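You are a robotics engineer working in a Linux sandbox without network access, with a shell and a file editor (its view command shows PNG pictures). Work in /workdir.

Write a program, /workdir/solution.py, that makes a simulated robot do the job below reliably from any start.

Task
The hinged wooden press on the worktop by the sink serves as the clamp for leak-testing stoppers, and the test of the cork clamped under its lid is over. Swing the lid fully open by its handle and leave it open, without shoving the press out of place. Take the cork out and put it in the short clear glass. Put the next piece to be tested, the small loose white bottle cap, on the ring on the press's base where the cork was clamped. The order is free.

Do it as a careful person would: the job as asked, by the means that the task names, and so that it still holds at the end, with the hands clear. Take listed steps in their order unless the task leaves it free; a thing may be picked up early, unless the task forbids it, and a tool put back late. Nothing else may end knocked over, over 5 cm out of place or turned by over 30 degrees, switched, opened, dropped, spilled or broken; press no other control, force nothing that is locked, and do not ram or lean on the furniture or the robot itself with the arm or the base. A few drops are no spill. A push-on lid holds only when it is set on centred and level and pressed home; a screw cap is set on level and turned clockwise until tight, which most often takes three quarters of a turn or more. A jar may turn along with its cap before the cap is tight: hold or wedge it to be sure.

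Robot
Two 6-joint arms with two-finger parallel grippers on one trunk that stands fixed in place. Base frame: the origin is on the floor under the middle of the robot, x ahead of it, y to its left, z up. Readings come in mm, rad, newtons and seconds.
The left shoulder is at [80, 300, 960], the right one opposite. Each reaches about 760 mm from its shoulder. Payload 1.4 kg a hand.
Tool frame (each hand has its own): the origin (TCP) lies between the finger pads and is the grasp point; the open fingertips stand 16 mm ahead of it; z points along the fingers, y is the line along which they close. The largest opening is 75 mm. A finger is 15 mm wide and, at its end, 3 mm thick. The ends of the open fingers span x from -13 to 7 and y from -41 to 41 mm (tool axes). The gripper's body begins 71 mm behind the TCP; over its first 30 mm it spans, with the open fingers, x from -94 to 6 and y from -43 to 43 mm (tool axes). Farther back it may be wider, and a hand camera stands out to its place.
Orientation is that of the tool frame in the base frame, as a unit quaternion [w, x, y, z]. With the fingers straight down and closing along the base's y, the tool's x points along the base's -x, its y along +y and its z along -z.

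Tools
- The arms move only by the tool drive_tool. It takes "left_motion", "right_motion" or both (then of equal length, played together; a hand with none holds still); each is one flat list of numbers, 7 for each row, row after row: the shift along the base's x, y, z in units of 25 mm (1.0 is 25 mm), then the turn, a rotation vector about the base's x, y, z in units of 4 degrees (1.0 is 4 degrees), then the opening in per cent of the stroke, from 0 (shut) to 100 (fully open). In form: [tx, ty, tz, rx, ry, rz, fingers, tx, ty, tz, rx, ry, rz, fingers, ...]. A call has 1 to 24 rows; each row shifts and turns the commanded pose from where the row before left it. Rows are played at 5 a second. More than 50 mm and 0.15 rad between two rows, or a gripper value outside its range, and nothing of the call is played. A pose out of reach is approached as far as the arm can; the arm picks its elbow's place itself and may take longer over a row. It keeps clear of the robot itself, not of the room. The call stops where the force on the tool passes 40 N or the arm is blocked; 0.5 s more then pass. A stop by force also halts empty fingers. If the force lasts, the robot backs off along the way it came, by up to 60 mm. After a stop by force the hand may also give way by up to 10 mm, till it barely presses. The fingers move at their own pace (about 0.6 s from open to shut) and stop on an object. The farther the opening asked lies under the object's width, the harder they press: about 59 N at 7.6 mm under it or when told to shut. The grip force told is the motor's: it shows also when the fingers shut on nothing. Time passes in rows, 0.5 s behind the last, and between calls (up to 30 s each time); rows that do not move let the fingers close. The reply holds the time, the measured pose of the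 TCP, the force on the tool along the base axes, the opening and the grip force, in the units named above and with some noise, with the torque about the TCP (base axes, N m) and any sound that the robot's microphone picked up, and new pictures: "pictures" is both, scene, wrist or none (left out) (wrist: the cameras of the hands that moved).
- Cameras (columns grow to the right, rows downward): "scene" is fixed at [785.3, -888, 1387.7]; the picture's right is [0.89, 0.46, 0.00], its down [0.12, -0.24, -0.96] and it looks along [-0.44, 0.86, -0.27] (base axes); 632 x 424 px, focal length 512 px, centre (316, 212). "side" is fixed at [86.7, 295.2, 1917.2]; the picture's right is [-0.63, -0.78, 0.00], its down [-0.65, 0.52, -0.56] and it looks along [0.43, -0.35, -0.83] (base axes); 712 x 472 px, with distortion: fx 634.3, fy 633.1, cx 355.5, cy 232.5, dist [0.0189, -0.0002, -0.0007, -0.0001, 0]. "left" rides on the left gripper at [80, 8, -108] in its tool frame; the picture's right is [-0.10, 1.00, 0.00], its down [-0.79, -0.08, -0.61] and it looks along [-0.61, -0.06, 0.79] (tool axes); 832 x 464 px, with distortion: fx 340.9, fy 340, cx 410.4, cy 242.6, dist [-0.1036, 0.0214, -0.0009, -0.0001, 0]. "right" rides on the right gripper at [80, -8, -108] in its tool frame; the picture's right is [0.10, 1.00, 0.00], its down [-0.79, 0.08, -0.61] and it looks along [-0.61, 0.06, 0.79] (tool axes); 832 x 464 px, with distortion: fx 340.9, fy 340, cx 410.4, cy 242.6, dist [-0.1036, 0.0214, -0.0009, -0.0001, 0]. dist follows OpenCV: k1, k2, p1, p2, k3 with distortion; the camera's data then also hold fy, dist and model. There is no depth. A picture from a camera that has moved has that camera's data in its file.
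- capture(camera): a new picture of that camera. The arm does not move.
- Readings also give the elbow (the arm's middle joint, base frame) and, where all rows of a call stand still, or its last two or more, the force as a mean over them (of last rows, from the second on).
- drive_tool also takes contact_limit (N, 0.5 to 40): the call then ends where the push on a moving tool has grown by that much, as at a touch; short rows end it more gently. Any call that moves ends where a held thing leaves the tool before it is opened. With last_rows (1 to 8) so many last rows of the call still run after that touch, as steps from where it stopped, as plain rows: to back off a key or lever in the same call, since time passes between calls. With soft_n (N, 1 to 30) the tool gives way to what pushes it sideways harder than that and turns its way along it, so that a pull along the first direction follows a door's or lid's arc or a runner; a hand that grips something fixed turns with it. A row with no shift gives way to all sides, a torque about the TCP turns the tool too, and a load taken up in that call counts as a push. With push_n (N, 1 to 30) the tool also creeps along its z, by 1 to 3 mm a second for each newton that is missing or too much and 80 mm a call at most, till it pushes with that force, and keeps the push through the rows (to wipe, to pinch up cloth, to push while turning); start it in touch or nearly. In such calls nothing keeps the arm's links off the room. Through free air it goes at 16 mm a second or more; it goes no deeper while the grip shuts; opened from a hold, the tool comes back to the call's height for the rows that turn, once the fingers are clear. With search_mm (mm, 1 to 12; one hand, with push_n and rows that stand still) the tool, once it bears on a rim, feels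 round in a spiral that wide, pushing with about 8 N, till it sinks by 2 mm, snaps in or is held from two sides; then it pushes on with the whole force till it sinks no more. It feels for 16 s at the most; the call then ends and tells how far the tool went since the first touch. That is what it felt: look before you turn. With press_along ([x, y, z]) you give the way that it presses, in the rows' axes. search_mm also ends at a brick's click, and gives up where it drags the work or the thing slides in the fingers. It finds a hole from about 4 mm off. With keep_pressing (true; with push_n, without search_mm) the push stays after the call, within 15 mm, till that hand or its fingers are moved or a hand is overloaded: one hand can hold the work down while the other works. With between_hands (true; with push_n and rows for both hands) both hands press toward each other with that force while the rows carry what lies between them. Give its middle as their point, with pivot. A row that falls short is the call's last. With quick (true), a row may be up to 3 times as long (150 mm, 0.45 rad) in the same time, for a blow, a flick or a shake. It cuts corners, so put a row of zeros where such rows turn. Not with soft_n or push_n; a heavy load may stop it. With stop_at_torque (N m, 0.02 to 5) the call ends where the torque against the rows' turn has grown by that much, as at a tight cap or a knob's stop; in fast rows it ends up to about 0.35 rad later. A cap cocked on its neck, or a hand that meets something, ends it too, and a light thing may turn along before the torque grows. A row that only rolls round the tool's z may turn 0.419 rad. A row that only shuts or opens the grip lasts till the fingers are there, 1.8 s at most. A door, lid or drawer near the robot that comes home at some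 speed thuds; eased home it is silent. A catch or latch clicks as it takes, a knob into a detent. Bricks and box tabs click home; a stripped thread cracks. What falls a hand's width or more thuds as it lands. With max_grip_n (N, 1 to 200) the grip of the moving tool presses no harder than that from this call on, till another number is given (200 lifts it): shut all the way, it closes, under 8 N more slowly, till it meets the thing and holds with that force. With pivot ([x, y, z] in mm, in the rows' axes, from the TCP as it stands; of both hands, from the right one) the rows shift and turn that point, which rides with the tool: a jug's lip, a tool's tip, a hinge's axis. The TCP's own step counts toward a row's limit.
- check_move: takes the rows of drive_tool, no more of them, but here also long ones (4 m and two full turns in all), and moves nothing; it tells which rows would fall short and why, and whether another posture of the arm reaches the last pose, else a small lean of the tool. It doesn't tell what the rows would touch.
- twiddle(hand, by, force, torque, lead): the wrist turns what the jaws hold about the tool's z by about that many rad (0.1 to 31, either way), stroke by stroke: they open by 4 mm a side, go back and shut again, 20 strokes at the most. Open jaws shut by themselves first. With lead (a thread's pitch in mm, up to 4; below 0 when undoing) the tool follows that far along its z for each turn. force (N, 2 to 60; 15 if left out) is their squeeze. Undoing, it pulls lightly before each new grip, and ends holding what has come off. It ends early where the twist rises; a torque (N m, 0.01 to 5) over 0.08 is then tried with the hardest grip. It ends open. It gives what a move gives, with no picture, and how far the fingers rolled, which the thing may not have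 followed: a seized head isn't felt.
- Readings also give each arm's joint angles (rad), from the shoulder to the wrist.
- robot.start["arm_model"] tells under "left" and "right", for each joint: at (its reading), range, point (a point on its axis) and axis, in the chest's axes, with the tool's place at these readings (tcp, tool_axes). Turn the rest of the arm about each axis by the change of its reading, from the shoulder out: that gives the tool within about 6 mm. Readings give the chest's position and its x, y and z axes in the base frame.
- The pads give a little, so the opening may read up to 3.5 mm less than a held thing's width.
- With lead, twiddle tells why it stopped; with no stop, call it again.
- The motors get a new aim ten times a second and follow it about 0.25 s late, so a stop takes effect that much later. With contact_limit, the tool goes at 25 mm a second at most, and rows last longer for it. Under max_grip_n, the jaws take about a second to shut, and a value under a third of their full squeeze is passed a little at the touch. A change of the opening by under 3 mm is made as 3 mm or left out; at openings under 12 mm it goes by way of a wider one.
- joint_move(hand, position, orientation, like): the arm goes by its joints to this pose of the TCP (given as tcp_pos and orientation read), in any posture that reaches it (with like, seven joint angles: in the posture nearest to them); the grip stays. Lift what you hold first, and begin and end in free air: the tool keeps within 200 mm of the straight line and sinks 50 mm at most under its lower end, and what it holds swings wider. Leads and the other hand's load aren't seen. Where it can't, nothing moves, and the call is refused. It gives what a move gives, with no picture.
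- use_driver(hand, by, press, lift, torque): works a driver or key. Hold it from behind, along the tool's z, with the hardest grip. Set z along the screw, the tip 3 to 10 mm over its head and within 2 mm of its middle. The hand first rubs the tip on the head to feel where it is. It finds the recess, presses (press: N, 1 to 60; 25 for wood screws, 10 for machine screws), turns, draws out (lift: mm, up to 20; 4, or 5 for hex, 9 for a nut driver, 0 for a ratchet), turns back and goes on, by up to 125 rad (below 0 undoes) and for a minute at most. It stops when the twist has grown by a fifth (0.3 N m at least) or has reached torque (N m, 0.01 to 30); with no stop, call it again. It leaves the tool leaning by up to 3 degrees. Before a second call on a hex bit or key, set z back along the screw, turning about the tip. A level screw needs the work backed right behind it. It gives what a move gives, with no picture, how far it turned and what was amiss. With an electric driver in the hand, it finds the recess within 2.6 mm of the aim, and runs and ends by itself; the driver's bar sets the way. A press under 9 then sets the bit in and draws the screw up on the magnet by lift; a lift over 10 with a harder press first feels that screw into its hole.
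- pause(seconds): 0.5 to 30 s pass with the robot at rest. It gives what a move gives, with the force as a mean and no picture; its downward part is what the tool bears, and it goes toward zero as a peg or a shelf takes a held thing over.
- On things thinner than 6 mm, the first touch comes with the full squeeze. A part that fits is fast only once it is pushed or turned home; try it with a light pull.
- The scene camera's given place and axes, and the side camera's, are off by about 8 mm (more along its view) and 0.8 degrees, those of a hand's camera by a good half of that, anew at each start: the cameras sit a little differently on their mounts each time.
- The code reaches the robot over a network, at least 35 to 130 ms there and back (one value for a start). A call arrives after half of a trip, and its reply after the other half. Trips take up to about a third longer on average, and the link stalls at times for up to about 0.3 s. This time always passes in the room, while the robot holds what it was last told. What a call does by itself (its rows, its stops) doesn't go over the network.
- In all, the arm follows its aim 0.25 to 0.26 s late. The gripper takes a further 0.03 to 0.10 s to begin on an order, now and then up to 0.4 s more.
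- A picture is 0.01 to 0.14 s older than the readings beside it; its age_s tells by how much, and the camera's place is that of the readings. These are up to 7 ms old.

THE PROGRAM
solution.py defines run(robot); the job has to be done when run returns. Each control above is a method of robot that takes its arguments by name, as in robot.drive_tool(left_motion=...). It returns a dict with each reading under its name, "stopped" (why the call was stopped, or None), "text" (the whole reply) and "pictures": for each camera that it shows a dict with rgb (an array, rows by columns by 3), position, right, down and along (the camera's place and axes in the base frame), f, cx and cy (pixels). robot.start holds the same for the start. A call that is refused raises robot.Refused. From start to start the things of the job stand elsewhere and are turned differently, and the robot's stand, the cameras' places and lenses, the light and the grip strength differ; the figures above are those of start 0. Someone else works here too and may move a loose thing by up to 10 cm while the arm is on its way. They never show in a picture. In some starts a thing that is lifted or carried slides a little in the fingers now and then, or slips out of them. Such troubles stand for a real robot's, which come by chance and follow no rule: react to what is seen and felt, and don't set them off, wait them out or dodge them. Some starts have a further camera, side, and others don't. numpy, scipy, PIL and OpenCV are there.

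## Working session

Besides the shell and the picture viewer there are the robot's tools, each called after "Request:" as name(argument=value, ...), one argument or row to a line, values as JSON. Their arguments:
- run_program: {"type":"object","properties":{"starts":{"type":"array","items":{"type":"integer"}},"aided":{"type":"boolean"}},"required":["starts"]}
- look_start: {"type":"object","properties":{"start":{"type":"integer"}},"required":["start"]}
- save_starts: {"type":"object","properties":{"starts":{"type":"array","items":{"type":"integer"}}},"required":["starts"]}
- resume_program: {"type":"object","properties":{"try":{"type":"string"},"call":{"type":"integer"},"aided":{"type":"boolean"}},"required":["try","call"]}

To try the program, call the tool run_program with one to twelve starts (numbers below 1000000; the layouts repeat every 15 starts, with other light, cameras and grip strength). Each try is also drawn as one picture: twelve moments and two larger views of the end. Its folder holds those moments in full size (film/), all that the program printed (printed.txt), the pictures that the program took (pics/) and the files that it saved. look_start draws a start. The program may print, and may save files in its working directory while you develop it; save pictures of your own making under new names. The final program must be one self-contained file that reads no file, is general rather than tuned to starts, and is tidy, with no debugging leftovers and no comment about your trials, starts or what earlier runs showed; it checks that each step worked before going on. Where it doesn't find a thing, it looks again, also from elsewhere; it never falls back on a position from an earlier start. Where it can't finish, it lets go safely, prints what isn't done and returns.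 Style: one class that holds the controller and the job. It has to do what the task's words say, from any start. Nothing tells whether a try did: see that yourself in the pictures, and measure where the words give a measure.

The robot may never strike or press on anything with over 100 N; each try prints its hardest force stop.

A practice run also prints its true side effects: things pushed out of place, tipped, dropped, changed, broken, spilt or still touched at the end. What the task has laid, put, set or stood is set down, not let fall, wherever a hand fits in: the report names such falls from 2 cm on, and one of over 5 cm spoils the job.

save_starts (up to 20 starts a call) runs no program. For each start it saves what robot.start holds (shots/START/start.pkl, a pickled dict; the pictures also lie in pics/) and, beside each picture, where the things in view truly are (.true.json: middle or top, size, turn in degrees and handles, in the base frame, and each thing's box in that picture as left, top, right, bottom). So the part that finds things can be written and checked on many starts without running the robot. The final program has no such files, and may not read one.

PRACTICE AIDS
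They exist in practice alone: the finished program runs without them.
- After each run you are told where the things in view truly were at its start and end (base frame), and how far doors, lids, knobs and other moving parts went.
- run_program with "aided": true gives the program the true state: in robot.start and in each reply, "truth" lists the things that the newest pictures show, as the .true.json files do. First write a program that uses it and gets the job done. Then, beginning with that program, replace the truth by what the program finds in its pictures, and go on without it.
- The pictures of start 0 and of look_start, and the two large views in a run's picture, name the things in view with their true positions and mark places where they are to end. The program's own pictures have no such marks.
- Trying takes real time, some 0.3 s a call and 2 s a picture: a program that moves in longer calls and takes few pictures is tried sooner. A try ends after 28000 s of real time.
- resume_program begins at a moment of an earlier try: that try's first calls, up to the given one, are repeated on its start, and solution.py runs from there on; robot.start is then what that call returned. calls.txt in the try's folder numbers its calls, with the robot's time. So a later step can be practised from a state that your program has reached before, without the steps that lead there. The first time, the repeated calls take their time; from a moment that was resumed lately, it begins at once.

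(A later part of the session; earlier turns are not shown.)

```bash
cd /workdir; ls; ls dev src; wc src/*.py; cat dev/build.sh; ls tries 2>/dev/null | tail -20
```

```text
dev
dev_list.py
pics
runs
shots
solution.py
src
start0
dev:
build.sh
err.pkl
exp1.py
fing.py
fit2.py
fitdims.py
geo.py
head.py
kin.py
lib.py
m1.png
m2.png
mont.py
show.py
src_v1
sub.py
summ.py
sw.py
t1.py
t10.py
t11.py
t12.py
t13.py
t14.py
t2.py
t3.py
t4.py
t5.py
t6.py
t7.py
t8.py
t9.py
tips.py
tr.sh
wrap.py

src:
a_geometry.py
b_view.py
c_arm.py
d_job.py
  257  1330 10096 src/a_geometry.py
  210  1404 11753 src/b_view.py
   96   605  5203 src/c_arm.py
  634  3400 31126 src/d_job.py
 1197  6739 58178 total
#!/bin/bash
cd /workdir; cat src/*.py > solution.py
for f in "$@"; do cat dev/$f.py >> solution.py; done
python3 -c "import ast;ast.parse(open('solution.py').read())"
```

```bash
cd /workdir; cat src/a_geometry.py src/b_view.py
```

```text
"""Swing the press open, move its cork into the glass and set the white cap on the ring.

Things are found by laying their outlines over the pictures. Lengths are in mm, angles in
degrees, and poses are 4 x 4 matrices in the robot's base frame.
"""
import contextlib
import copy
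import itertools
from collections import namedtuple
from functools import partial

import cv2
import numpy as np
from scipy.interpolate import interp1d
from scipy.spatial.transform import Rotation

X, Y, Z = np.eye(3)
HANDS = ("left", "right")
WORKTOP = 920.0
WORK_AREA = np.array([(325, -620), (760, 620)])

# The press's frame lies on the worktop under the middle of the hinge, x towards the handle.
# The lid's frame lies in the hinge. A box is (low corner, high corner, radius of its edges).
BOARD = ((24, -59, 0), (282, 59, 28), 2)
BRACKET = (((-16, -60, 0), (26.5, 60, 35), 2), ((-16, 61, 0), (27, 69, 56), 3),
           ((-16, -69, 0), (27, -61, 56), 3))
LID = ((3, -59.5, 1), (171, 59.5, 21.5), 2)
HANDLE = ((167, -13, 4.5), (290, 13, 21.5), 3)
HINGE = np.array([0.0, 0.0, 36.0])
RING, RING_RADIUS = np.array([92.0, 0.0, 28.0]), 42.0
SPARE_SPOT = np.array([190.0, 0.0, 28.0])
LID_ON_CORK, LID_OPEN = 14.5, 112.0

# Round things have their frame in the middle, z along the axis.
Round = namedtuple("Round", "name foot_radius top_radius height")
CORK = Round("cork", 12.0, 10.0, 30.0)
CAP = Round("cap", 16.0, 16.0, 16.0)
GLASS = Round("glass", 31.0, 34.5, 75.0)
GLASS_FLOOR = 9.0

# The two edges of a finger that its camera sees: tool x, y outward from the pad, tool z.
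FINGER_FRONT = np.array([(5.5, 0, 16), (5.5, 2.9, 15.8), (5.2, 4.7, 5), (4.8, 7.5, -8),
                         (5.5, 11.8, -22), (5.2, 18.5, -36), (6.5, 22.1, -50)])
FINGER_BACK = np.array([(-8.9, 0.6, 15), (-17, 0.5, 5), (-27.9, 1, -8), (-41.7, 2, -22),
                        (-52.9, 2.5, -36)])
FINGERTIP, FINGER_CORNER = np.array([-2.0, 0.0, 12.0]), FINGER_FRONT[0]
STROKE, PICK_OPENING, HANDLE_OPENING = 75.0, 60.0, 46.0
HANDLE_GRIP, CARRY_GRIP = 4, 20  # newtons

GOOD_PRESS, SURE_PRESS, GOOD_THING = 0.55, 0.68, 0.55  # shares of an outline that meet edges
ATTEMPTS = 7

# What an outline looks like: any step, wood against something else, a thin line, a dark inside.
STEP, WOOD, LINE, DARK = range(4)
Outline = namedtuple("Outline", "points tangents outward kinds")


def unit(v):
    return v / np.maximum(np.linalg.norm(v, axis=-1, keepdims=True), 1e-9)


def turn(degrees):
    """The matrix of a rotation vector, or a stack of them."""
    flat = Rotation.from_rotvec(np.reshape(degrees, (-1, 3)), degrees=True)
    return flat.as_matrix().reshape(np.shape(degrees) + (3,))


def about(axis, degrees):
    return turn(np.multiply.outer(degrees, axis))


def turn_between(start, end):
    """The rotation vector that takes one set of axes to another."""
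    return Rotation.from_matrix(end @ np.swapaxes(start, -1, -2)).as_rotvec(degrees=True)


def squared(axes):
    """The true rotation nearest to rounded axes."""
    return Rotation.from_matrix(axes).as_matrix()


def bearing(vector):
    return np.degrees(np.arctan2(vector[..., 1], vector[..., 0]))


def pose(axes=np.eye(3), place=(0, 0, 0)):
    matrix = np.zeros(np.broadcast_shapes(np.shape(axes)[:-2], np.shape(place)[:-1]) + (4, 4))
    matrix[..., :3, :3], matrix[..., :3, 3], matrix[..., 3, 3] = axes, place, 1
    return matrix


def shifted(frame, by):
    return pose(frame[..., :3, :3], frame[..., :3, 3] + by)


def backed(tool, distance):
    """Tool poses drawn back along their fingers."""
    return tool @ pose(place=np.multiply.outer(distance, -Z))


def steps_between(poses):
    """The shifts and the turns that lead from each pose to the next."""
    return np.diff(poses[:, :3, 3], axis=0), turn_between(poses[:-1, :3, :3], poses[1:, :3, :3])


def to_world(frame, points):
    """Points of a frame in the base frame; a stack of frames gives a stack of point sets."""
    place = frame[:3, 3] if frame.ndim == 2 else frame[..., None, :3, 3]
    return points @ np.swapaxes(frame[..., :3, :3], -1, -2) + place


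def to_frame(frame, points):
    return to_world(np.linalg.inv(frame), points)


def grid(*axes):
    return np.stack(np.meshgrid(*axes, indexing="ij"), -1).reshape(-1, len(axes)).astype(float)


def search_spots(hint=None):
    """Spots on the worktop to look at, beginning around a hint if there is one."""
    spots = grid((430, 620), (250, -250, 80, -80, 420, -420), [WORKTOP])
    if hint is None:
        return spots
    return [np.r_[hint[:2], WORKTOP], *sorted(spots, key=lambda spot: np.linalg.norm(spot - hint))]


def leaning(heading, lean):
    """Tool axes with the fingers leaning from straight down towards a heading."""
    return about(Z, heading) @ about(-Y, lean) @ np.diag([-1.0, 1.0, -1.0])


def lid_frame(angle):
    return pose(about(-Y, angle), HINGE)


def press_boxes(angle):
    """The press's parts, each as (its frame in the press's, box)."""
    return ([(pose(), box) for box in (BOARD, *BRACKET)]
            + [(lid_frame(angle), box) for box in (LID, HANDLE)])


def box_distance(frame, box, points):
    low, high = np.array(box[0]), np.array(box[1])
    beyond = np.abs(to_frame(frame, points) - (low + high) / 2) - (high - low) / 2
    return np.linalg.norm(np.maximum(beyond, 0), axis=-1) + np.minimum(beyond.max(-1), 0)


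def glass_distance(frame, points):
    """How far points are from the glass's wall, inside or outside."""
    x, y, z = np.moveaxis(points - frame[:3, 3], -1, 0)
    radius = np.interp(z / GLASS.height, (-0.5, 0.5), (GLASS.foot_radius, GLASS.top_radius))
    return np.hypot(np.hypot(x, y) - radius, np.maximum(z - GLASS.height / 2, 0)) - 4


def half_height(thing, frame):
    """How far a round thing reaches below its middle."""
    upright = np.minimum(np.abs(frame[..., 2, 2]), 1)
    return upright * thing.height / 2 + np.sqrt(1 - upright ** 2) * thing.foot_radius


def ray_span(frame, box, eye, points):
    """Where the rays from the eye enter a box, with 1 at the points; infinite for a miss."""
    eye = to_frame(frame, eye)
    rays = to_frame(frame, points) - eye + 1e-9
    low, high = (np.array(box[0]) + 0.5 - eye) / rays, (np.array(box[1]) - 0.5 - eye) / rays
    enter, leave = np.minimum(low, high).max(-1), np.maximum(low, high).min(-1)
    return np.where(leave > np.maximum(enter, 0), enter, np.inf)


def join(outlines):
    return Outline(*(np.concatenate(field) for field in zip(*outlines)))


def select(outline, which):
    return Outline(*(field[which] for field in outline))


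def thinned(outline, count):
    return select(outline, slice(None, None, 1 + len(outline.kinds) // count))


def segment(start, end, outward, kind, spacing):
    count = max(2, round(np.linalg.norm(end - start) / spacing))
    shares = (np.arange(count)[:, None] + 0.5) / count
    return Outline(start + (end - start) * shares, np.tile(unit(end - start), (count, 1)),
                   np.tile(outward, (count, 1)), np.full(count, kind))


def circle(centre, radius, kind, count):
    angles = np.arange(count) * 2 * np.pi / count
    outward = np.c_[np.cos(angles), np.sin(angles), np.zeros(count)]
    return Outline(centre + radius * outward, np.cross(Z, outward), outward, np.full(count, kind))


def box_outline(frame, box, eye):
    """The edges of a rounded box that face the eye."""
    radius, axes = box[2], frame[:3, :3].T
    core = np.array([np.add(box[0], radius), np.subtract(box[1], radius)], float)
    pieces = []
    for along, first, second in itertools.product(range(3), (0, 1), (0, 1)):
        a, b = (along + 1) % 3, (along + 2) % 3
        ends = core.copy()
        ends[:, a], ends[:, b] = core[first, a], core[second, b]
        ends = to_world(frame, ends)
        faces = np.array([axes[a] * (2 * first - 1), axes[b] * (2 * second - 1)])
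        seen = np.sum(faces @ (eye - ends[0]) > radius)
        if not seen:
            continue
        outward = unit(faces.sum(0))
        if seen == 1:
            grazing = unit(np.cross(axes[along], eye - ends[0]))
            outward = grazing * np.sign(grazing @ outward)
        pieces.append(segment(*(ends + radius * outward), outward, WOOD if seen == 1 else STEP, 7))
    return join(pieces or [select(circle(Z, 1, STEP, 1), [])])


def press_outline(angle, eye):
    boxes = press_boxes(angle)
    parts = [box_outline(frame, box, eye) for frame, box in boxes]
    parts.append(circle(RING, RING_RADIUS, LINE, 40))
    owner = np.concatenate([np.full(len(part.kinds), i) for i, part in enumerate(parts)])
    outline = join(parts)
    spans = np.array([np.where(owner == i, np.inf, ray_span(frame, box, eye, outline.points))
                      for i, (frame, box) in enumerate(boxes)]).min(0)
    outline.kinds[(outline.kinds == WOOD) & np.isfinite(spans)] = STEP
    return select(outline, spans > 1)


def round_outline(thing, eye):
    """What the eye sees of a round thing; of the clear glass that is its rim."""
    top = Z * thing.height / 2
    if thing is GLASS:
        return circle(top, thing.top_radius, LINE, 48)
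    pieces = []
    for centre, radius in ((top, thing.top_radius), (-top, thing.foot_radius)):
        rim = circle(centre, radius, STEP, 32)
        wall_seen = np.sum(rim.outward * (eye - rim.points), 1) > 0
        pieces.append(select(rim, wall_seen | ((eye - centre) @ centre > 0)))
    spread = np.degrees(np.arccos(thing.foot_radius / max(np.hypot(*eye[:2]), thing.foot_radius)))
    for side in (-1, 1):
        outward = about(Z, bearing(eye) + side * spread) @ X
        pieces.append(segment(outward * thing.foot_radius - top, outward * thing.top_radius + top,
                              outward, STEP, 2.5))
    return join(pieces)


def finger_outline(opening):
    pieces = []
    for side in (-1, 1):
        for edge, outward in ((FINGER_FRONT, (0, side, 0.5)), (FINGER_BACK, (0, -side, 0))):
            line = (edge + Y * opening / 2) * (1, side, 1)
            pieces += [segment(a, b, np.array(outward, float), DARK, 1 if a[2] == 16 else 3)
                       for a, b in zip(line, line[1:])]
    return join(pieces)


Match = namedtuple("Match", "frame view score seen")


class View:
    """A picture with its camera. A hand's view also knows the tool's pose and opening."""

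    def __init__(self, picture):
        axes = np.c_[picture["right"], picture["down"], picture["along"]]
        self.camera = pose(squared(axes), picture["position"])
        self.focal = np.array([picture["f"], picture.get("fy", picture["f"])])
        self.centre = np.array([picture["cx"], picture["cy"]])
        self.lens = np.array(picture.get("dist", np.zeros(5)), float)
        self.hand = self.tool = self.read_tool = None
        self.unsure = np.array([5, 0.6, 0.6, 0.6])  # the camera's height and its aim
        self.rgb = np.asarray(picture["rgb"], np.float32)
        self.free = np.zeros(self.rgb.shape[:2], np.float32)
        self.free[3:-3, 3:-3] = 1
        self.fine, self.coarse = self.layers(0.8), self.layers(1.8)

    @property
    def eye(self):
        return self.camera[:3, 3]

    @property
    def pivot(self):
        """The point about which the camera's pose is uncertain."""
        return self.eye if self.tool is None else self.tool[:3, 3]

    def doubt(self, level, yaw):
        """The doubt about a thing's pose, with this camera's own, in the form that fit() takes."""
        return np.r_[self.unsure[1:], level, level, self.unsure[0], yaw]

    def layers(self, blur):
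        """Brightness, redness, yellowness and the brightness round about."""
        red, green, blue = cv2.split(cv2.GaussianBlur(self.rgb, (0, 0), blur) + 12)
        light = 0.35 * red + 0.5 * green + 0.15 * blue
        return cv2.merge([light, np.log(red / green), np.log(green / blue),
                          cv2.GaussianBlur(light, (0, 0), 5)])

    def mask_fingers(self, opening):
        finger = np.vstack([FINGER_FRONT, FINGER_BACK, [(7, 25, -62), (7, 20, -80), (-60, 0, -80)]])
        covers = [(finger + Y * opening / 2) * (1, side, 1) for side in (-1, 1)]
        covers.append(grid((-60, 7), (-45, 45), (-56, -80)))
        for cover in covers:
            hull = cv2.convexHull(self.project(to_world(self.tool, cover)).astype(np.int32))
            cv2.fillConvexPoly(self.free, hull, 0)
            cv2.polylines(self.free, [hull], True, 0, 7)

    def project(self, points):
        local = to_frame(self.camera, points)
        depth = np.maximum(local[..., 2], 1e-3)
        x, y = np.clip(local[..., 0] / depth, -3, 3), np.clip(local[..., 1] / depth, -3, 3)
        k1, k2, p1, p2, k3 = self.lens
        square = x * x + y * y
        gain = 1 + square * (k1 + square * (k2 + square * k3)) + 2 * p1 * y + 2 * p2 * x
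        bent = np.stack([x * gain + p2 * square, y * gain + p1 * square], -1)
        return bent * self.focal + self.centre

    @staticmethod
    def sample(image, pixels):
        """The image's values at an array of pixels of any shape."""
        count = pixels.size // 2
        spots = np.resize(pixels.astype(np.float32), (count // 1024 + 1, 1024, 2))
        values = cv2.remap(image, spots, None, cv2.INTER_LINEAR, borderMode=cv2.BORDER_REPLICATE)
        layers = image.shape[2:]
        return values.reshape(-1, *layers)[:count].reshape(pixels.shape[:-1] + layers)

    def shows(self, points):
        return self.sample(self.free, self.project(points)) > 0.5

    def brownness(self, points):
        """How much redder than the worktop the picture is at these points; 1 is plainly brown."""
        worktop = grid(*np.linspace(*WORK_AREA, 40).T, [WORKTOP])
        redness = self.coarse[..., 1]
        usual = self.sample(redness, self.project(worktop[self.shows(worktop)]))
        usual = np.median(usual if len(usual) > 30 else redness)
        return self.sample(np.clip((redness - usual) / 0.12, 0, 1) * self.free, self.project(points))

    def trace(self, outline, frame):
        """An outline's pixels and its outward normals in the picture."""
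        pixels, along, out = (self.project(to_world(frame, outline.points + 0.1 * way))
                              for way in (0, outline.tangents, outline.outward))
        normals = unit((along - pixels)[..., ::-1] * (1, -1))
        return pixels, normals * np.where(np.sum(normals * (out - pixels), -1) < 0, -1, 1)[..., None]

    def strength(self, layers, pixels, normals, kinds, gap):
        """How strongly the picture shows edges of these kinds; 1 is a plain one."""
        inner, middle, outer = (self.sample(layers, pixels + k * gap * normals) for k in (-1, 0, 1))
        light, red, yellow, _ = np.moveaxis(inner - outer, -1, 0)
        light = light / middle[..., 3]
        step = np.sqrt(light ** 2 + 6 * red ** 2 + 2 * yellow ** 2)
        sides = (np.stack([inner[..., 0], outer[..., 0]]) - middle[..., 0]) / middle[..., 3]
        line = np.maximum(sides.min(0), -sides.max(0))
        by_kind = (step / 0.2, step * np.clip(red / 0.04, 0, 1) / 0.12, line / 0.1, -light / 0.25)
        return np.maximum(np.choose(kinds, by_kind), 0)

    def edges(self, pixels, normals, kinds, spread):
        """The likeliest edge near each pixel: its offset along the normal and its strength."""
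        offsets = np.arange(-2.5 * spread - 1, 2.5 * spread + 1.1, 0.5)
        spots = pixels[:, None] + normals[:, None] * offsets[:, None]
        beside = normals[:, None, ::-1] * (1.5, -1.5)
        gap = np.where(kinds == LINE, 3.5, 1.5)[:, None, None]
        found = np.mean([self.strength(self.fine, spots + k * beside, normals[:, None],
                                       kinds[:, None], gap) for k in (-1, 0, 1)], 0)
        before, here, after = found[:, :-2], found[:, 1:-1], found[:, 2:]
        peaks = np.where((here >= before) & (here > after), here, 0)
        best = np.argmax(np.tanh(peaks / 2) * np.exp(-(offsets[1:-1] / spread) ** 2 / 2), 1)
        rows = np.arange(len(best))
        bend = np.minimum(before + after - 2 * here, -1e-6)[rows, best]
        nudge = np.clip((before - after)[rows, best] / bend, -1, 1) / 4
        return offsets[1:-1][best] + nudge, peaks[rows, best]

    def varied(self, frame, change):
        """This view turned about its pivot, and the frame shifted and turned about the vertical."""
        view, swing = copy.copy(self), turn(change[:3])
        view.camera = pose(swing, self.pivot - swing @ self.pivot) @ self.camera
        return view, pose(about(Z, change[6]) @ frame[:3, :3], frame[:3, 3] + change[3:6])

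    def visible(self, shape, frame):
        """The part of a shape's outline that lies in the open picture, and its share."""
        outline = shape(to_frame(frame, self.eye))
        free = self.shows(to_world(frame, outline.points))
        return select(outline, free), free.mean()

    def fit(self, shape, frame, doubt, change=np.zeros(7), spreads=(6, 4, 2.5, 1.5, 1, 1)):
        """Lay a shape (eye -> outline) on the picture's edges.

        doubt holds the standard deviations of the seven changes that varied() takes.
        """
        doubt = np.maximum(doubt, 1e-3)
        for spread in (*spreads, None):
            view, placed = self.varied(frame, change)
            outline, seen = view.visible(shape, placed)
            if len(outline.kinds) < 12:
                return Match(placed, view, 0.0, seen)
            pixels, normals = view.trace(outline, placed)
            offsets, strength = view.edges(pixels, normals, outline.kinds, spread or 1)
            trust = np.minimum(strength, 1) ** 2
            if spread is None:
                return Match(placed, view, np.mean(trust * np.exp(-(offsets / 1.5) ** 2)), seen)
            slopes = []
            for nudge in np.eye(7) * 0.01:
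                other, moved = self.varied(frame, change + nudge)
                motion = other.project(to_world(moved, outline.points)) - pixels
                slopes.append(np.sum(motion * normals, 1) / 0.01)
            slopes, step = np.array(slopes), np.zeros(7)
            for _ in range(4):
                misfit = (offsets - step @ slopes) / spread
                weighted = slopes * trust / (1 + misfit ** 2) ** 2 / (1.5 * spread) ** 2
                step = np.linalg.solve(weighted @ slopes.T + np.diag(doubt ** -2),
                                       weighted @ offsets - change / doubt ** 2)
            change = change + step

    def settle(self, shape, frame, doubt, tries=4):
        """The best fit from the most promising of many changes within the doubt."""
        outline, seen = self.visible(shape, frame)
        if len(outline.kinds) < 12:
            return Match(frame, self, 0.0, seen)
        outline = thinned(outline, 160)
        _, normals = self.trace(outline, frame)
        draws = np.random.default_rng(0).normal(size=(2500, 7))
        changes = draws * doubt
        frames = pose(about(Z, changes[:, 6]) @ frame[:3, :3], frame[:3, 3] + changes[:, 3:6])
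        points = to_world(frames, outline.points)
        pixels = self.project((points - self.pivot) @ turn(changes[:, :3]) + self.pivot)
        found = np.tanh(self.strength(self.coarse, pixels, normals, outline.kinds, 4) / 2)
        scores = np.mean(found * self.sample(self.free, pixels), 1) - 0.002 * np.sum(draws ** 2, 1)
        return max((self.fit(shape, frame, doubt, changes[i])
                    for i in distinct_best(scores, pixels, 6, tries)), key=lambda match: match.score)

    def scan_round(self, thing, attitude, height, admits):
        """Promising poses of a round thing at a height, among the places that are admitted."""
        rays = grid(np.arange(-1.3, 1.3, 0.01), np.arange(-0.8, 0.8, 0.01), [1])
        rays = rays @ self.camera[:3, :3].T
        rays = rays[unit(rays)[:, 2] < -0.25]
        places = self.eye + rays * (height - self.eye[2]) / rays[:, 2:]
        near = np.linalg.norm(places - self.eye, axis=1) < 520
        places = places[near & self.shows(places) & admits(places)]
        frames = pose(about(Z, bearing(self.eye - places)) @ attitude, places)
        outline = thinned(round_outline(thing, np.array([250, 0, self.eye[2] - height]) @ attitude), 40)
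        pixels, normals = self.trace(outline, frames)
        free = self.sample(self.free, pixels)
        found = np.tanh(self.strength(self.coarse, pixels, normals, outline.kinds, 4))
        scores = np.sum(found * free, 1) / np.maximum(free.sum(1), 0.8 * free.shape[1])
        return frames[distinct_best(scores, pixels, 10, 5)]

    def scan_press(self, angle):
        """Promising poses of the press: wood within its shape and none round about."""
        middles = grid(*(np.arange(low, high, 12) for low, high in WORK_AREA.T), [WORKTOP])
        middles = middles[self.brownness(middles[:, None] + grid((-20, 20), (-20, 20), [20])).max(1) > 0.3]
        axes = about(Z, np.arange(0, 360, 8))
        frames = pose(axes, middles[:, None] - axes @ (140, 0, 0)).reshape(-1, 4, 4)
        inside = np.vstack([to_world(frame, grid(*np.linspace(*box[:2], 7)[1::2, :2].T, [box[1][2] - 9]))
                            for frame, box in ((pose(), BOARD), (lid_frame(angle), LID), (lid_frame(angle), HANDLE))])
        around = np.vstack([grid((0, 90, 180, 270), (-85, 85), [15]), grid((-45, 310), (-40, 40), [15])])
        points = to_world(frames, np.vstack([inside, around]))
        brown = self.brownness(points)
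        scores = brown[:, :len(inside)].mean(1) - brown[:, len(inside):].mean(1)
        return frames[distinct_best(scores, points, 30, 6)]


def distinct_best(scores, point_sets, apart, count):
    """The indices of the best scores whose point sets lie apart from each other."""
    left, chosen = np.argsort(-scores)[:3000], []
    while len(left) and len(chosen) < count:
        chosen.append(left[0])
        left = left[np.linalg.norm(point_sets[left] - point_sets[left[0]], axis=-1).mean(1) > apart]
    return chosen
```

```bash
cd /workdir; cat src/c_arm.py; sed -n 1,330p src/d_job.py
```

```text
class Arm:
    """One arm's kinematics, for many poses at a time, and what is known of its joints' errors."""

    PLAY = np.array([0.17, 0.65, 0.5, 0.45, 0.3, 0.25])  # what friction holds each joint back by

    def __init__(self, start, hand):
        model = start["arm_model"][hand]
        chest = pose(np.transpose(start["chest axes"]), start["chest position"])
        live = np.ptp(model["range"], axis=1) > 0
        self.rest = np.degrees(model["at"])[live]
        self.low, self.high = np.degrees(model["range"])[live].T
        self.points = to_world(chest, np.array(model["point"])[live])
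        self.axes = unit(np.array(model["axis"])[live] @ chest[:3, :3].T)
        self.tool = chest @ pose(squared(np.transpose(model["tool_axes"])), model["tcp"])
        upper, fore = unit(np.diff(self.points[1:4], axis=0))
        self.low[2] = self.rest[2] - np.degrees(np.arccos(upper @ fore)) + 14  # a bent elbow
        self.offsets, self.covariance = np.zeros(6), np.eye(6) * 1.8 ** 2

    def heading(self, place):
        return bearing(place - self.points[0])

    def forward(self, joints):
        """The tool's poses, the joints' places, and how each joint shifts and turns the tool."""
        swing, shift = np.tile(np.eye(3), (len(joints), 1, 1)), 0
        points, axes = [], []
        for point, axis, angles in zip(self.points, self.axes, (joints - self.rest).T):
            points.append(swing @ point + shift)
            axes.append(swing @ axis)
            swing = swing @ about(axis, angles)
            shift = points[-1] - swing @ point
        tools, points, axes = pose(swing, shift) @ self.tool, np.stack(points, 1), np.stack(axes, 1)
        slopes = np.dstack([np.radians(np.cross(axes, tools[:, None, :3, 3] - points)), axes])
        return tools, points, slopes

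    def solve(self, goals):
        """Joint angles for poses, and how far they keep from their limits (-1 if out of reach)."""
        joints = np.tile(self.rest, (len(goals), 1))
        swing = self.heading(goals[:, :3, 3]) - self.heading(self.tool[:3, 3])
        joints[:, 0] += self.axes[0, 2] * swing
        joints[:, 1:] = (35, 85, 5, 90, 0)
        active, weights = np.arange(len(goals)), np.repeat([1, 3], 3)
        for _ in range(25):
            tools, _, slopes = self.forward(joints[active])
            slopes = slopes * weights
            miss = np.c_[goals[active, :3, 3] - tools[:, :3, 3],
                         turn_between(tools[:, :3, :3], goals[active, :3, :3])] * weights
            pull = (slopes @ miss[..., None])[..., 0]
            slopes[np.where(pull < 0, joints[active] <= self.low, joints[active] >= self.high)] = 0
            step = np.linalg.solve(slopes @ slopes.transpose(0, 2, 1) + 0.02 * np.eye(6),
                                   slopes @ miss[..., None])[..., 0]
            step /= np.maximum(np.abs(step).max(1, keepdims=True) / 25, 1)
            joints[active] = np.clip(joints[active] + step, self.low, self.high)
            active = active[np.linalg.norm(miss, axis=1) > 0.3]
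            if not len(active):
                break
        # Near full stretch small moves take large turns, so the elbow's slack counts for less.
        slack = np.minimum((joints - self.low) / (1, 1, 2.5, 1, 1, 1), self.high - joints).min(1)
        slack[active] = -1
        return joints, slack

    def posture(self, tool):
        return self.solve(tool[None])[0][0]

    def corrected(self, read):
        """Where the tool is when the motors tell this pose."""
        told, true = self.forward(self.posture(read) + np.outer((0, 1), self.offsets))[0]
        return true @ np.linalg.inv(told) @ read

    def telling_slopes(self, tool):
        """How the joints' errors change the tool's height and turn it, which pictures can tell."""
        return self.forward(self.posture(tool)[None])[2][0, :, 2:].T

    def doubt(self, tool):
        slopes = self.telling_slopes(tool)
        return np.hypot(np.sqrt(np.diag(slopes @ self.covariance @ slopes.T)), (2.5, 0.6, 0.6, 0.6))

    def learn(self, tool, miss):
        """Take in by how much the tool was seen to be higher and turned: a Kalman filter's step."""
        slopes = self.telling_slopes(tool)
        noise = np.diag([2.5, 0.5, 0.5, 0.8]) ** 2
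        shared = slopes @ self.covariance
        gain = np.linalg.solve(shared @ slopes.T + noise, shared).T
        self.offsets = self.offsets + gain @ miss
        self.covariance = self.covariance - gain @ shared + np.eye(6) * 0.08 ** 2

    def bulk(self, joints, opening):
        """Points on the fingers, and the middles and radii of balls that make up the rest."""
        tools, points, _ = self.forward(joints)
        edges = np.vstack([np.linspace(a, b, 4) for edge in (FINGER_FRONT[1:], FINGER_BACK)
                           for a, b in zip(edge, edge[1:])]) + Y * opening / 2
        body = np.vstack([grid((-86, -44, -2), (-38, 0, 38), [-80]), (45, 0, -112), (80, 0, -108)])
        balls = np.hstack([to_world(tools, body), points[:, 3:], points[:, 2:4].mean(1)[:, None]])
        radii = np.r_[np.full(9, 10), 14, 17, np.full(4, 38)]
        return to_world(tools, np.vstack([edges, edges * (1, -1, 1)])), balls, radii


Plan = namedtuple("Plan", "cost hand path")
Hold = namedtuple("Hold", "hand thing frame width")


class Setback(Exception):
    """A step did not work out and may be tried again."""


class PressLost(Setback):
    """The press has to be found afresh before the next try."""


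class Job:
    """The controller and the job."""

    def __init__(self, robot):
        self.robot = robot
        self.reading = dict(robot.start)
        self.fixed_cameras = [name for name in robot.start["pictures"] if name not in HANDS]
        self.arms = {hand: Arm(robot.start, hand) for hand in HANDS}
        self.command = {hand: self.arms[hand].posture(self.read_pose(hand)) for hand in HANDS}
        self.opening = dict.fromkeys(HANDS, STROKE)
        self.told_mount, self.mount, self.mount_score = {}, {}, {}
        for hand in HANDS:
            camera = View(robot.start["pictures"][hand]).camera
            self.told_mount[hand] = self.mount[hand] = np.linalg.inv(self.read_pose(hand)) @ camera
            self.mount_score[hand] = 0.5
            self.hand_view(hand, robot.start)
        self.working = None  # the hand that is not parked
        self.press, self.lid = None, LID_ON_CORK
        self.places, self.hints = {}, {}  # things' poses, and where lost things were last
        self.hold = None

    # ---- moving ----

    def read_pose(self, hand):
        w, *vector = self.reading[f"{hand}_orientation"]
        return pose(Rotation.from_quat([*vector, w]).as_matrix(), self.reading[f"{hand}_tcp_pos"])

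    def tool(self, hand):
        return self.arms[hand].corrected(self.read_pose(hand))

    def drive(self, hand, commands, pace=18, **options):
        """Ease through postures at up to so many mm a row, and watch for stops and a lost load."""
        arm = self.arms[hand]
        nodes = np.vstack([self.command[hand], commands])
        shifts, turns = steps_between(arm.forward(nodes)[0])
        lengths = np.max([np.linalg.norm(shifts, axis=1) / pace, np.linalg.norm(turns, axis=1) / 7,
                          np.abs(np.diff(nodes, axis=0)).max(1) * 4 / pace], 0)
        marks = np.r_[0, np.cumsum(lengths + 1e-6)]
        calls = 1 + int(marks[-1] / 15)
        eased = (1 - np.cos(np.linspace(0, np.pi, 2 + int(1.55 * marks[-1] / calls)))) / 2
        for call in range(calls):
            part = interp1d(marks / marks[-1], nodes, axis=0)((call + eased) / calls)
            shifts, turns = steps_between(arm.forward(part)[0])
            rows = np.c_[shifts / 25, turns / 4, np.full(len(turns), 100 * self.opening[hand] / STROKE)]
            reply = self.robot.drive_tool(**{f"{hand}_motion": rows.ravel().tolist()}, **options)
            self.reading.update(reply)
            fell_short = reply["stopped"] or any("reach" in name for name in reply)
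            self.command[hand] = arm.posture(self.read_pose(hand)) if fell_short else part[-1]
            if reply["stopped"]:
                self.reading.update(self.robot.pause(seconds=1))
            self.check_hold()
            if reply["stopped"]:
                raise Setback(f"the {hand} hand was stopped: {reply['stopped']}")

    def check_hold(self):
        if self.hold and self.reading[f"{self.hold.hand}_opening"] < self.hold.width / 2:
            lost, self.hold = self.hold, None
            self.hints[lost.thing] = self.tool(lost.hand)[:3, 3]
            raise Setback(f"the {lost.thing.name} slipped out of the fingers")

    def steer(self, hand, postures, pace=18):
        """Go through postures, telling each joint to go farther by what holds it back."""
        arm = self.arms[hand]
        here, goals = arm.posture(self.read_pose(hand)), postures - arm.offsets
        way = np.clip(np.diff(goals, axis=0, prepend=[here]) / 0.2, -1, 1)
        lag = self.command[hand] - here
        steady = lag - np.clip(lag, -1.4 * arm.PLAY, 1.4 * arm.PLAY)
        self.drive(hand, np.clip(goals + way * arm.PLAY + steady, arm.low, arm.high), pace)

    def glide(self, hand, goal, within=None):
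        """Go straight to a pose; with a tolerance, make up for what the arm misses it by."""
        for _ in range(3 if within else 1):
            (shift,), (swing,) = steps_between(np.array([self.tool(hand), goal]))
            if within and np.linalg.norm(shift) < within:
                break
            left = np.linspace(1, 0, 2 + int(np.linalg.norm(shift) / 15))[1:, None]
            path = pose(turn(-left * swing) @ goal[:3, :3], goal[:3, 3] - left * shift)
            self.steer(hand, self.arms[hand].solve(path)[0])

    def travel(self, hand, goal):
        """Go to a pose by the joints, on a curve that bulges away from what is in the way."""
        if self.working not in (None, hand):
            self.park(self.working)
        self.working, arm = hand, self.arms[hand]
        start, end = arm.solve(np.array([self.tool(hand), goal]))[0]
        bulges = np.random.default_rng(0).normal(size=(160, 1, 6)) * np.linspace(0, 16, 160)[:, None, None]
        share = np.linspace(0, 1, 17)[1:, None]
        curves = np.clip(start + share * (end - start) + 4 * share * (1 - share) * bulges, arm.low, arm.high)
        tight = self.tightness(hand, curves.reshape(-1, 6), STROKE, 40, 35).reshape(len(curves), -1)
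        best = np.argmin(np.mean(tight ** 3, 1) + np.linalg.norm(bulges, axis=(1, 2)) / 400)
        if tight[best, 1:-2].max() >= 1:
            raise Setback(f"the {hand} hand has no free way")
        self.steer(hand, curves[best], 26 if self.hold else 40)

    def park(self, hand):
        """Draw a hand back to where it is out of the way and overlooks the worktop."""
        base = self.arms[hand].points[0]
        heading = -10 * np.sign(base[1])
        place = (*(base + about(Z, heading) @ X * 250)[:2], WORKTOP + 185)
        self.working = None
        self.opening[hand] = 0 if self.hold and self.hold.hand == hand else STROKE
        self.travel(hand, pose(leaning(heading, 36), place))
        self.working = None

    def grip(self, hand, opening, **options):
        """Move the fingers, wait till they rest and return their opening."""
        self.opening[hand] = opening
        before = np.inf
        for _ in range(6):
            self.drive(hand, self.command[hand], **options)
            now = self.reading[f"{hand}_opening"]
            if abs(now - opening) < 1 or abs(now - before) < 0.7:
                break
            before = now
        return now

    # ---- planning ----

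    def distance(self, points, lid, handled):
        """How far points are from everything known, but for the thing being handled."""
        gaps = [points[..., 2] - WORKTOP]
        if self.press is not None:
            gaps += [box_distance(self.press @ frame, box, points)
                     for frame, box in press_boxes(lid) if box is not handled]
        for thing, frame in self.places.items():
            if thing is GLASS:
                gaps.append(glass_distance(frame, points))
            elif thing is not handled:
                gaps.append(np.linalg.norm(points - frame[:3, 3], axis=-1) - 18)
        return np.min(gaps, 0)

    def tightness(self, hand, joints, opening, finger_room, body_room=20, lid=None, handled=None):
        """How much of the room it should have the arm lacks in each posture; 1 is a touch."""
        lid = self.lid if lid is None else lid
        fingers, balls, radii = self.arms[hand].bulk(joints, opening)
        fingers, balls = (self.distance(points, lid, handled) for points in (fingers, balls))
        room = np.minimum(fingers.min(1) / finger_room, (balls - radii).min(1) / body_room)
        return np.maximum(1 - room, 0)

    def choose(self, hand, paths, dislike, opening, finger_room, lid=None, handled=None):
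        """The path that best keeps clear of things and of the joints' limits."""
        count, length = paths.shape[:2]
        joints, slack = self.arms[hand].solve(paths.reshape(-1, 4, 4))
        tight = self.tightness(hand, joints, opening, np.resize(finger_room, len(joints)),
                               lid=lid if lid is None else np.tile(lid, count), handled=handled)
        strain = 3 * tight ** 2 + np.maximum(1 - slack / 12, 0) ** 2
        strain[(slack < 0) | (tight >= 1)] = np.inf
        cost = strain.reshape(count, length).max(1) + dislike
        return Plan(cost.min(), hand, paths[np.argmin(cost)])

    @staticmethod
    def best(plans, purpose):
        plan = min(plans, key=lambda plan: plan.cost)
        if np.isinf(plan.cost):
            raise Setback(f"no hand can {purpose}")
        return plan

    def plan_look(self, hand, spot, height):
        side, lean, back = grid((-30, 0, 30), np.arange(20, 61, 5), (130, 170, 210, 260)).T
        poses = backed(pose(leaning(self.arms[hand].heading(spot) + side, lean), spot), back)
        too_low = np.maximum(WORKTOP + height - poses[:, 2, 3], 0)
        dislike = (side / 60) ** 2 + ((back - 190) / 150) ** 2 + lean / 60 + too_low / 10
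        return self.choose(hand, poses[:, None], dislike + 0.3 * (hand != self.working), STROKE, 45)

    def plan_swing(self, hand):
        """A way to hold the handle from the side through the swing, in the press's frame."""
        angles = np.linspace(self.lid, LID_OPEN - 8, 25)
        share = np.linspace(0, 1, len(angles))
        ways = grid((-1, 1), (210, 225, 240), (-25, -15, -5, 5), (5, 15, 25, 35), (0, 10, 20, 30))
        side, radius, first, last, roll = ways.T[:, :, None]
        slant = first + (last - first) * share
        dip = roll * share - 12 * (1 - share)  # at first the wrist is held above the glass's height
        axes = about(X, 90 - 90 * side) @ about(-Z, side * slant) @ about(X, side * dip) @ np.c_[-X, Z, Y]
        places = radius[..., None] * X + Z * (HANDLE[0][2] + HANDLE[1][2]) / 2
        swings = backed(self.press @ lid_frame(angles) @ pose(axes, places), -3)
        paths = np.hstack([backed(swings[:, :1], 75), swings[:, ::3], backed(swings[:, -1:], 60)])
        lids = np.r_[self.lid, angles[::3], LID_OPEN]
        dislike = ((roll / 45) ** 2 + (first / 90) ** 2 + (last / 90) ** 2).ravel()
        plan = self.choose(hand, paths, dislike, HANDLE_OPENING, 15, lids, HANDLE)
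        chosen = np.argmin(np.abs(paths - plan.path).sum((1, 2, 3)))
        return plan._replace(path=np.linalg.inv(self.press) @ swings[chosen])

    def grasp(self, thing, axes):
        """The tool pose that takes a thing by its upper part, with the fingertips just clear."""
        frame = self.places[thing]
        half = half_height(thing, frame)
        places = frame[:3, 3] - axes @ FINGERTIP
        lowest = frame[2, 3] - half + max(3.5, 2 * half - 13.5)
        places[..., 2] = lowest - (axes @ FINGER_CORNER)[..., 2]
        return pose(axes, places)

    def plan_pick(self, hand, thing, liked_lean):
        frame = self.places[thing]
        heading = self.arms[hand].heading(frame[:3, 3])
        sides = np.arange(-60, 61, 10)
        if abs(frame[2, 2]) < 0.7:  # a lying thing is taken along or across its axis
            sides = bearing(frame[:3, 2]) - heading + grid((-6, 0, 6), (0, 90, 180, 270)).sum(1)
            sides = (sides + 180) % 360 - 180
        side, lean = grid(sides, np.arange(14, 67, 2)).T
        paths = backed(self.grasp(thing, leaning(heading + side, lean))[:, None], (70, 35, 0))
        dislike = (side / 50) ** 2 + ((lean - liked_lean) / 15) ** 2
        return self.choose(hand, paths, dislike, PICK_OPENING, (20, 8, 3), handled=thing)

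    def rest_pose(self, hold, spot, axes):
        """The tool pose that rests the held thing on a spot."""
        carried = pose(axes) @ hold.frame
        places = spot - carried[..., :3, 3]
        places[..., 2] = np.maximum(places[..., 2] + half_height(hold.thing, carried),
                                    spot[2] + 2 - (axes @ FINGER_CORNER)[..., 2])
        return pose(axes, places)

    def plan_set_down(self, hold, spot):
        side, lean = grid(np.arange(-40, 41, 10), np.arange(14, 67, 1)).T
        axes = leaning(self.arms[hold.hand].heading(spot) + side, lean)
        paths = backed(self.rest_pose(hold, spot, axes)[:, None], (60, 30, 0))
        tilt = np.degrees(np.arcsin(np.minimum(np.abs((axes @ hold.frame[:3, 2])[:, 2]), 1)))
        dislike = (side / 50) ** 2 + (np.minimum(tilt, 90 - tilt) / 10) ** 2
        return self.choose(hold.hand, paths, dislike, hold.width + 12, (20, 8, 2), handled=hold.thing)

    def plan_into_glass(self, hold):
        """The way in that brings the cork lowest while the fingers still fit."""
        rim = self.places[GLASS][:3, 3] + Z * GLASS.height / 2
        side, lean, ahead, depth = grid((-20, 0, 20), np.arange(17, 58, 4), np.arange(-9, 13, 3),
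                                        np.arange(5, 30, 2)).T
        heading = self.arms[hold.hand].heading(rim) + side
        places = rim + about(Z, heading) @ X * ahead[:, None] - np.outer(depth, Z)
        goals = pose(leaning(heading, lean), places)
        paths = np.stack([shifted(goals, np.outer(depth + 55, Z)), shifted(goals, 15 * Z), goals], 1)
        dislike = (side / 50) ** 2 + ((goals @ hold.frame)[:, 2, 3] - WORKTOP) / 10
        return self.choose(hold.hand, paths, dislike, hold.width + 3.5, (20, 2, 2), handled=CORK)

    def plan_fetch(self, hand, thing):
        """A way to take a thing such that the same hand can bring it where it belongs."""
        axes = leaning(0, 40)
        hold = Hold(hand, thing, np.linalg.inv(self.grasp(thing, axes)) @ self.places[thing],
                    2 * thing.foot_radius)
        onward = self.plan_into_glass(hold) if thing is CORK else self.plan_set_down(hold, self.ring())
        plan = self.plan_pick(hand, thing, max(40, np.degrees(np.arccos(-onward.path[-1, 2, 2]))))
        return plan._replace(cost=plan.cost + onward.cost)

    # ---- seeing ----

    def hand_view(self, hand, reply):
        """A hand's picture, with its camera set right by where it shows the fingers."""
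        view = View(reply["pictures"][hand])
        opening = self.reading[f"{hand}_opening"]
        view.hand, view.tool = hand, view.camera @ np.linalg.inv(self.told_mount[hand])
        view.read_tool = view.tool
        if self.mount_score[hand] < 0.8 and opening > STROKE / 2:
            match = view.settle(lambda eye: finger_outline(opening), view.tool,
                                np.array([0.3, 0.3, 0.3, 4, 4, 4, 0]))
            if match.score > self.mount_score[hand]:
                self.mount[hand] = np.linalg.inv(match.frame) @ match.view.camera
                self.mount_score[hand] = match.score
        self.set_right(view)
        view.mask_fingers(opening)
        return view

    def set_right(self, view):
        """Give a hand's view the pose that follows from what is known of that arm's errors."""
        arm = self.arms[view.hand]
        view.tool = arm.corrected(view.read_tool)
        view.camera, view.unsure = view.tool @ self.mount[view.hand], arm.doubt(view.tool)

    def look(self, camera):
        reply = self.robot.capture(camera=camera)
        return self.hand_view(camera, reply) if camera in HANDS else View(reply["pictures"][camera])

    def observe(self, hand):
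        """A hand's view, set right by the press if that is in sight."""
        view = self.look(hand)
        if self.press is not None:
            self.sight_press(view, least_seen=0.4)
        return view

    def spot_press(self, view, angle):
        """The best match for the press anywhere in a picture, or None."""
        shape, doubt = partial(press_outline, angle), view.doubt(12, 6)
        matches = [view.settle(shape, frame, doubt, 2) for frame in view.scan_press(angle)]
        matches = [match for match in matches if match.seen > 0.5]
        if matches:
            match = view.settle(shape, max(matches, key=lambda match: match.score).frame, doubt)
            if match.score > GOOD_PRESS:
                return match
        return None

    def find_press(self):
        """Find the press afresh: by the fixed cameras, which tell best how it is turned, or a hand."""
        self.withdraw()
        elsewhere = ([self.turn_to(spot, 190)] for spot in search_spots())
        for cameras in itertools.chain([self.fixed_cameras, HANDS[:1], HANDS[1:]], elsewhere):
            views = [self.look(camera) for camera in cameras]
            for angle in dict.fromkeys((self.lid, LID_ON_CORK, LID_OPEN)):
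                matches = [match for match in (self.spot_press(view, angle) for view in views) if match]
                if matches:
                    mean = np.mean([match.frame for match in matches], 0)
                    self.press, self.lid = pose(squared(mean[:3, :3]), (*mean[:2, 3], WORKTOP)), angle
                    return
        raise Setback("the press is not to be seen")

    def sight_press(self, view, angles=(), least_seen=0.25):
        """Fit the press and its lid near where they were, and learn the arm's errors from it."""
        matches = []
        for level in (6, 20):
            matches += [(view.settle(partial(press_outline, angle), self.press, view.doubt(level, 0.3)), angle)
                        for angle in angles or [self.lid]]
            match, angle = max(matches, key=lambda pair: pair[0].score)
            if match.score > SURE_PRESS or match.seen < least_seen:
                break
        if match.score < GOOD_PRESS or match.seen < least_seen:
            return None
        before, swing = view.tool, turn_between(view.camera[:3, :3], match.view.camera[:3, :3])
        self.arms[view.hand].learn(before, np.r_[WORKTOP - match.frame[2, 3], swing])
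        self.set_right(view)
        self.press, self.lid = shifted(match.frame, view.tool[:3, 3] - before[:3, 3]), angle
        return match

    def watch_press(self, hand, angles=()):
```

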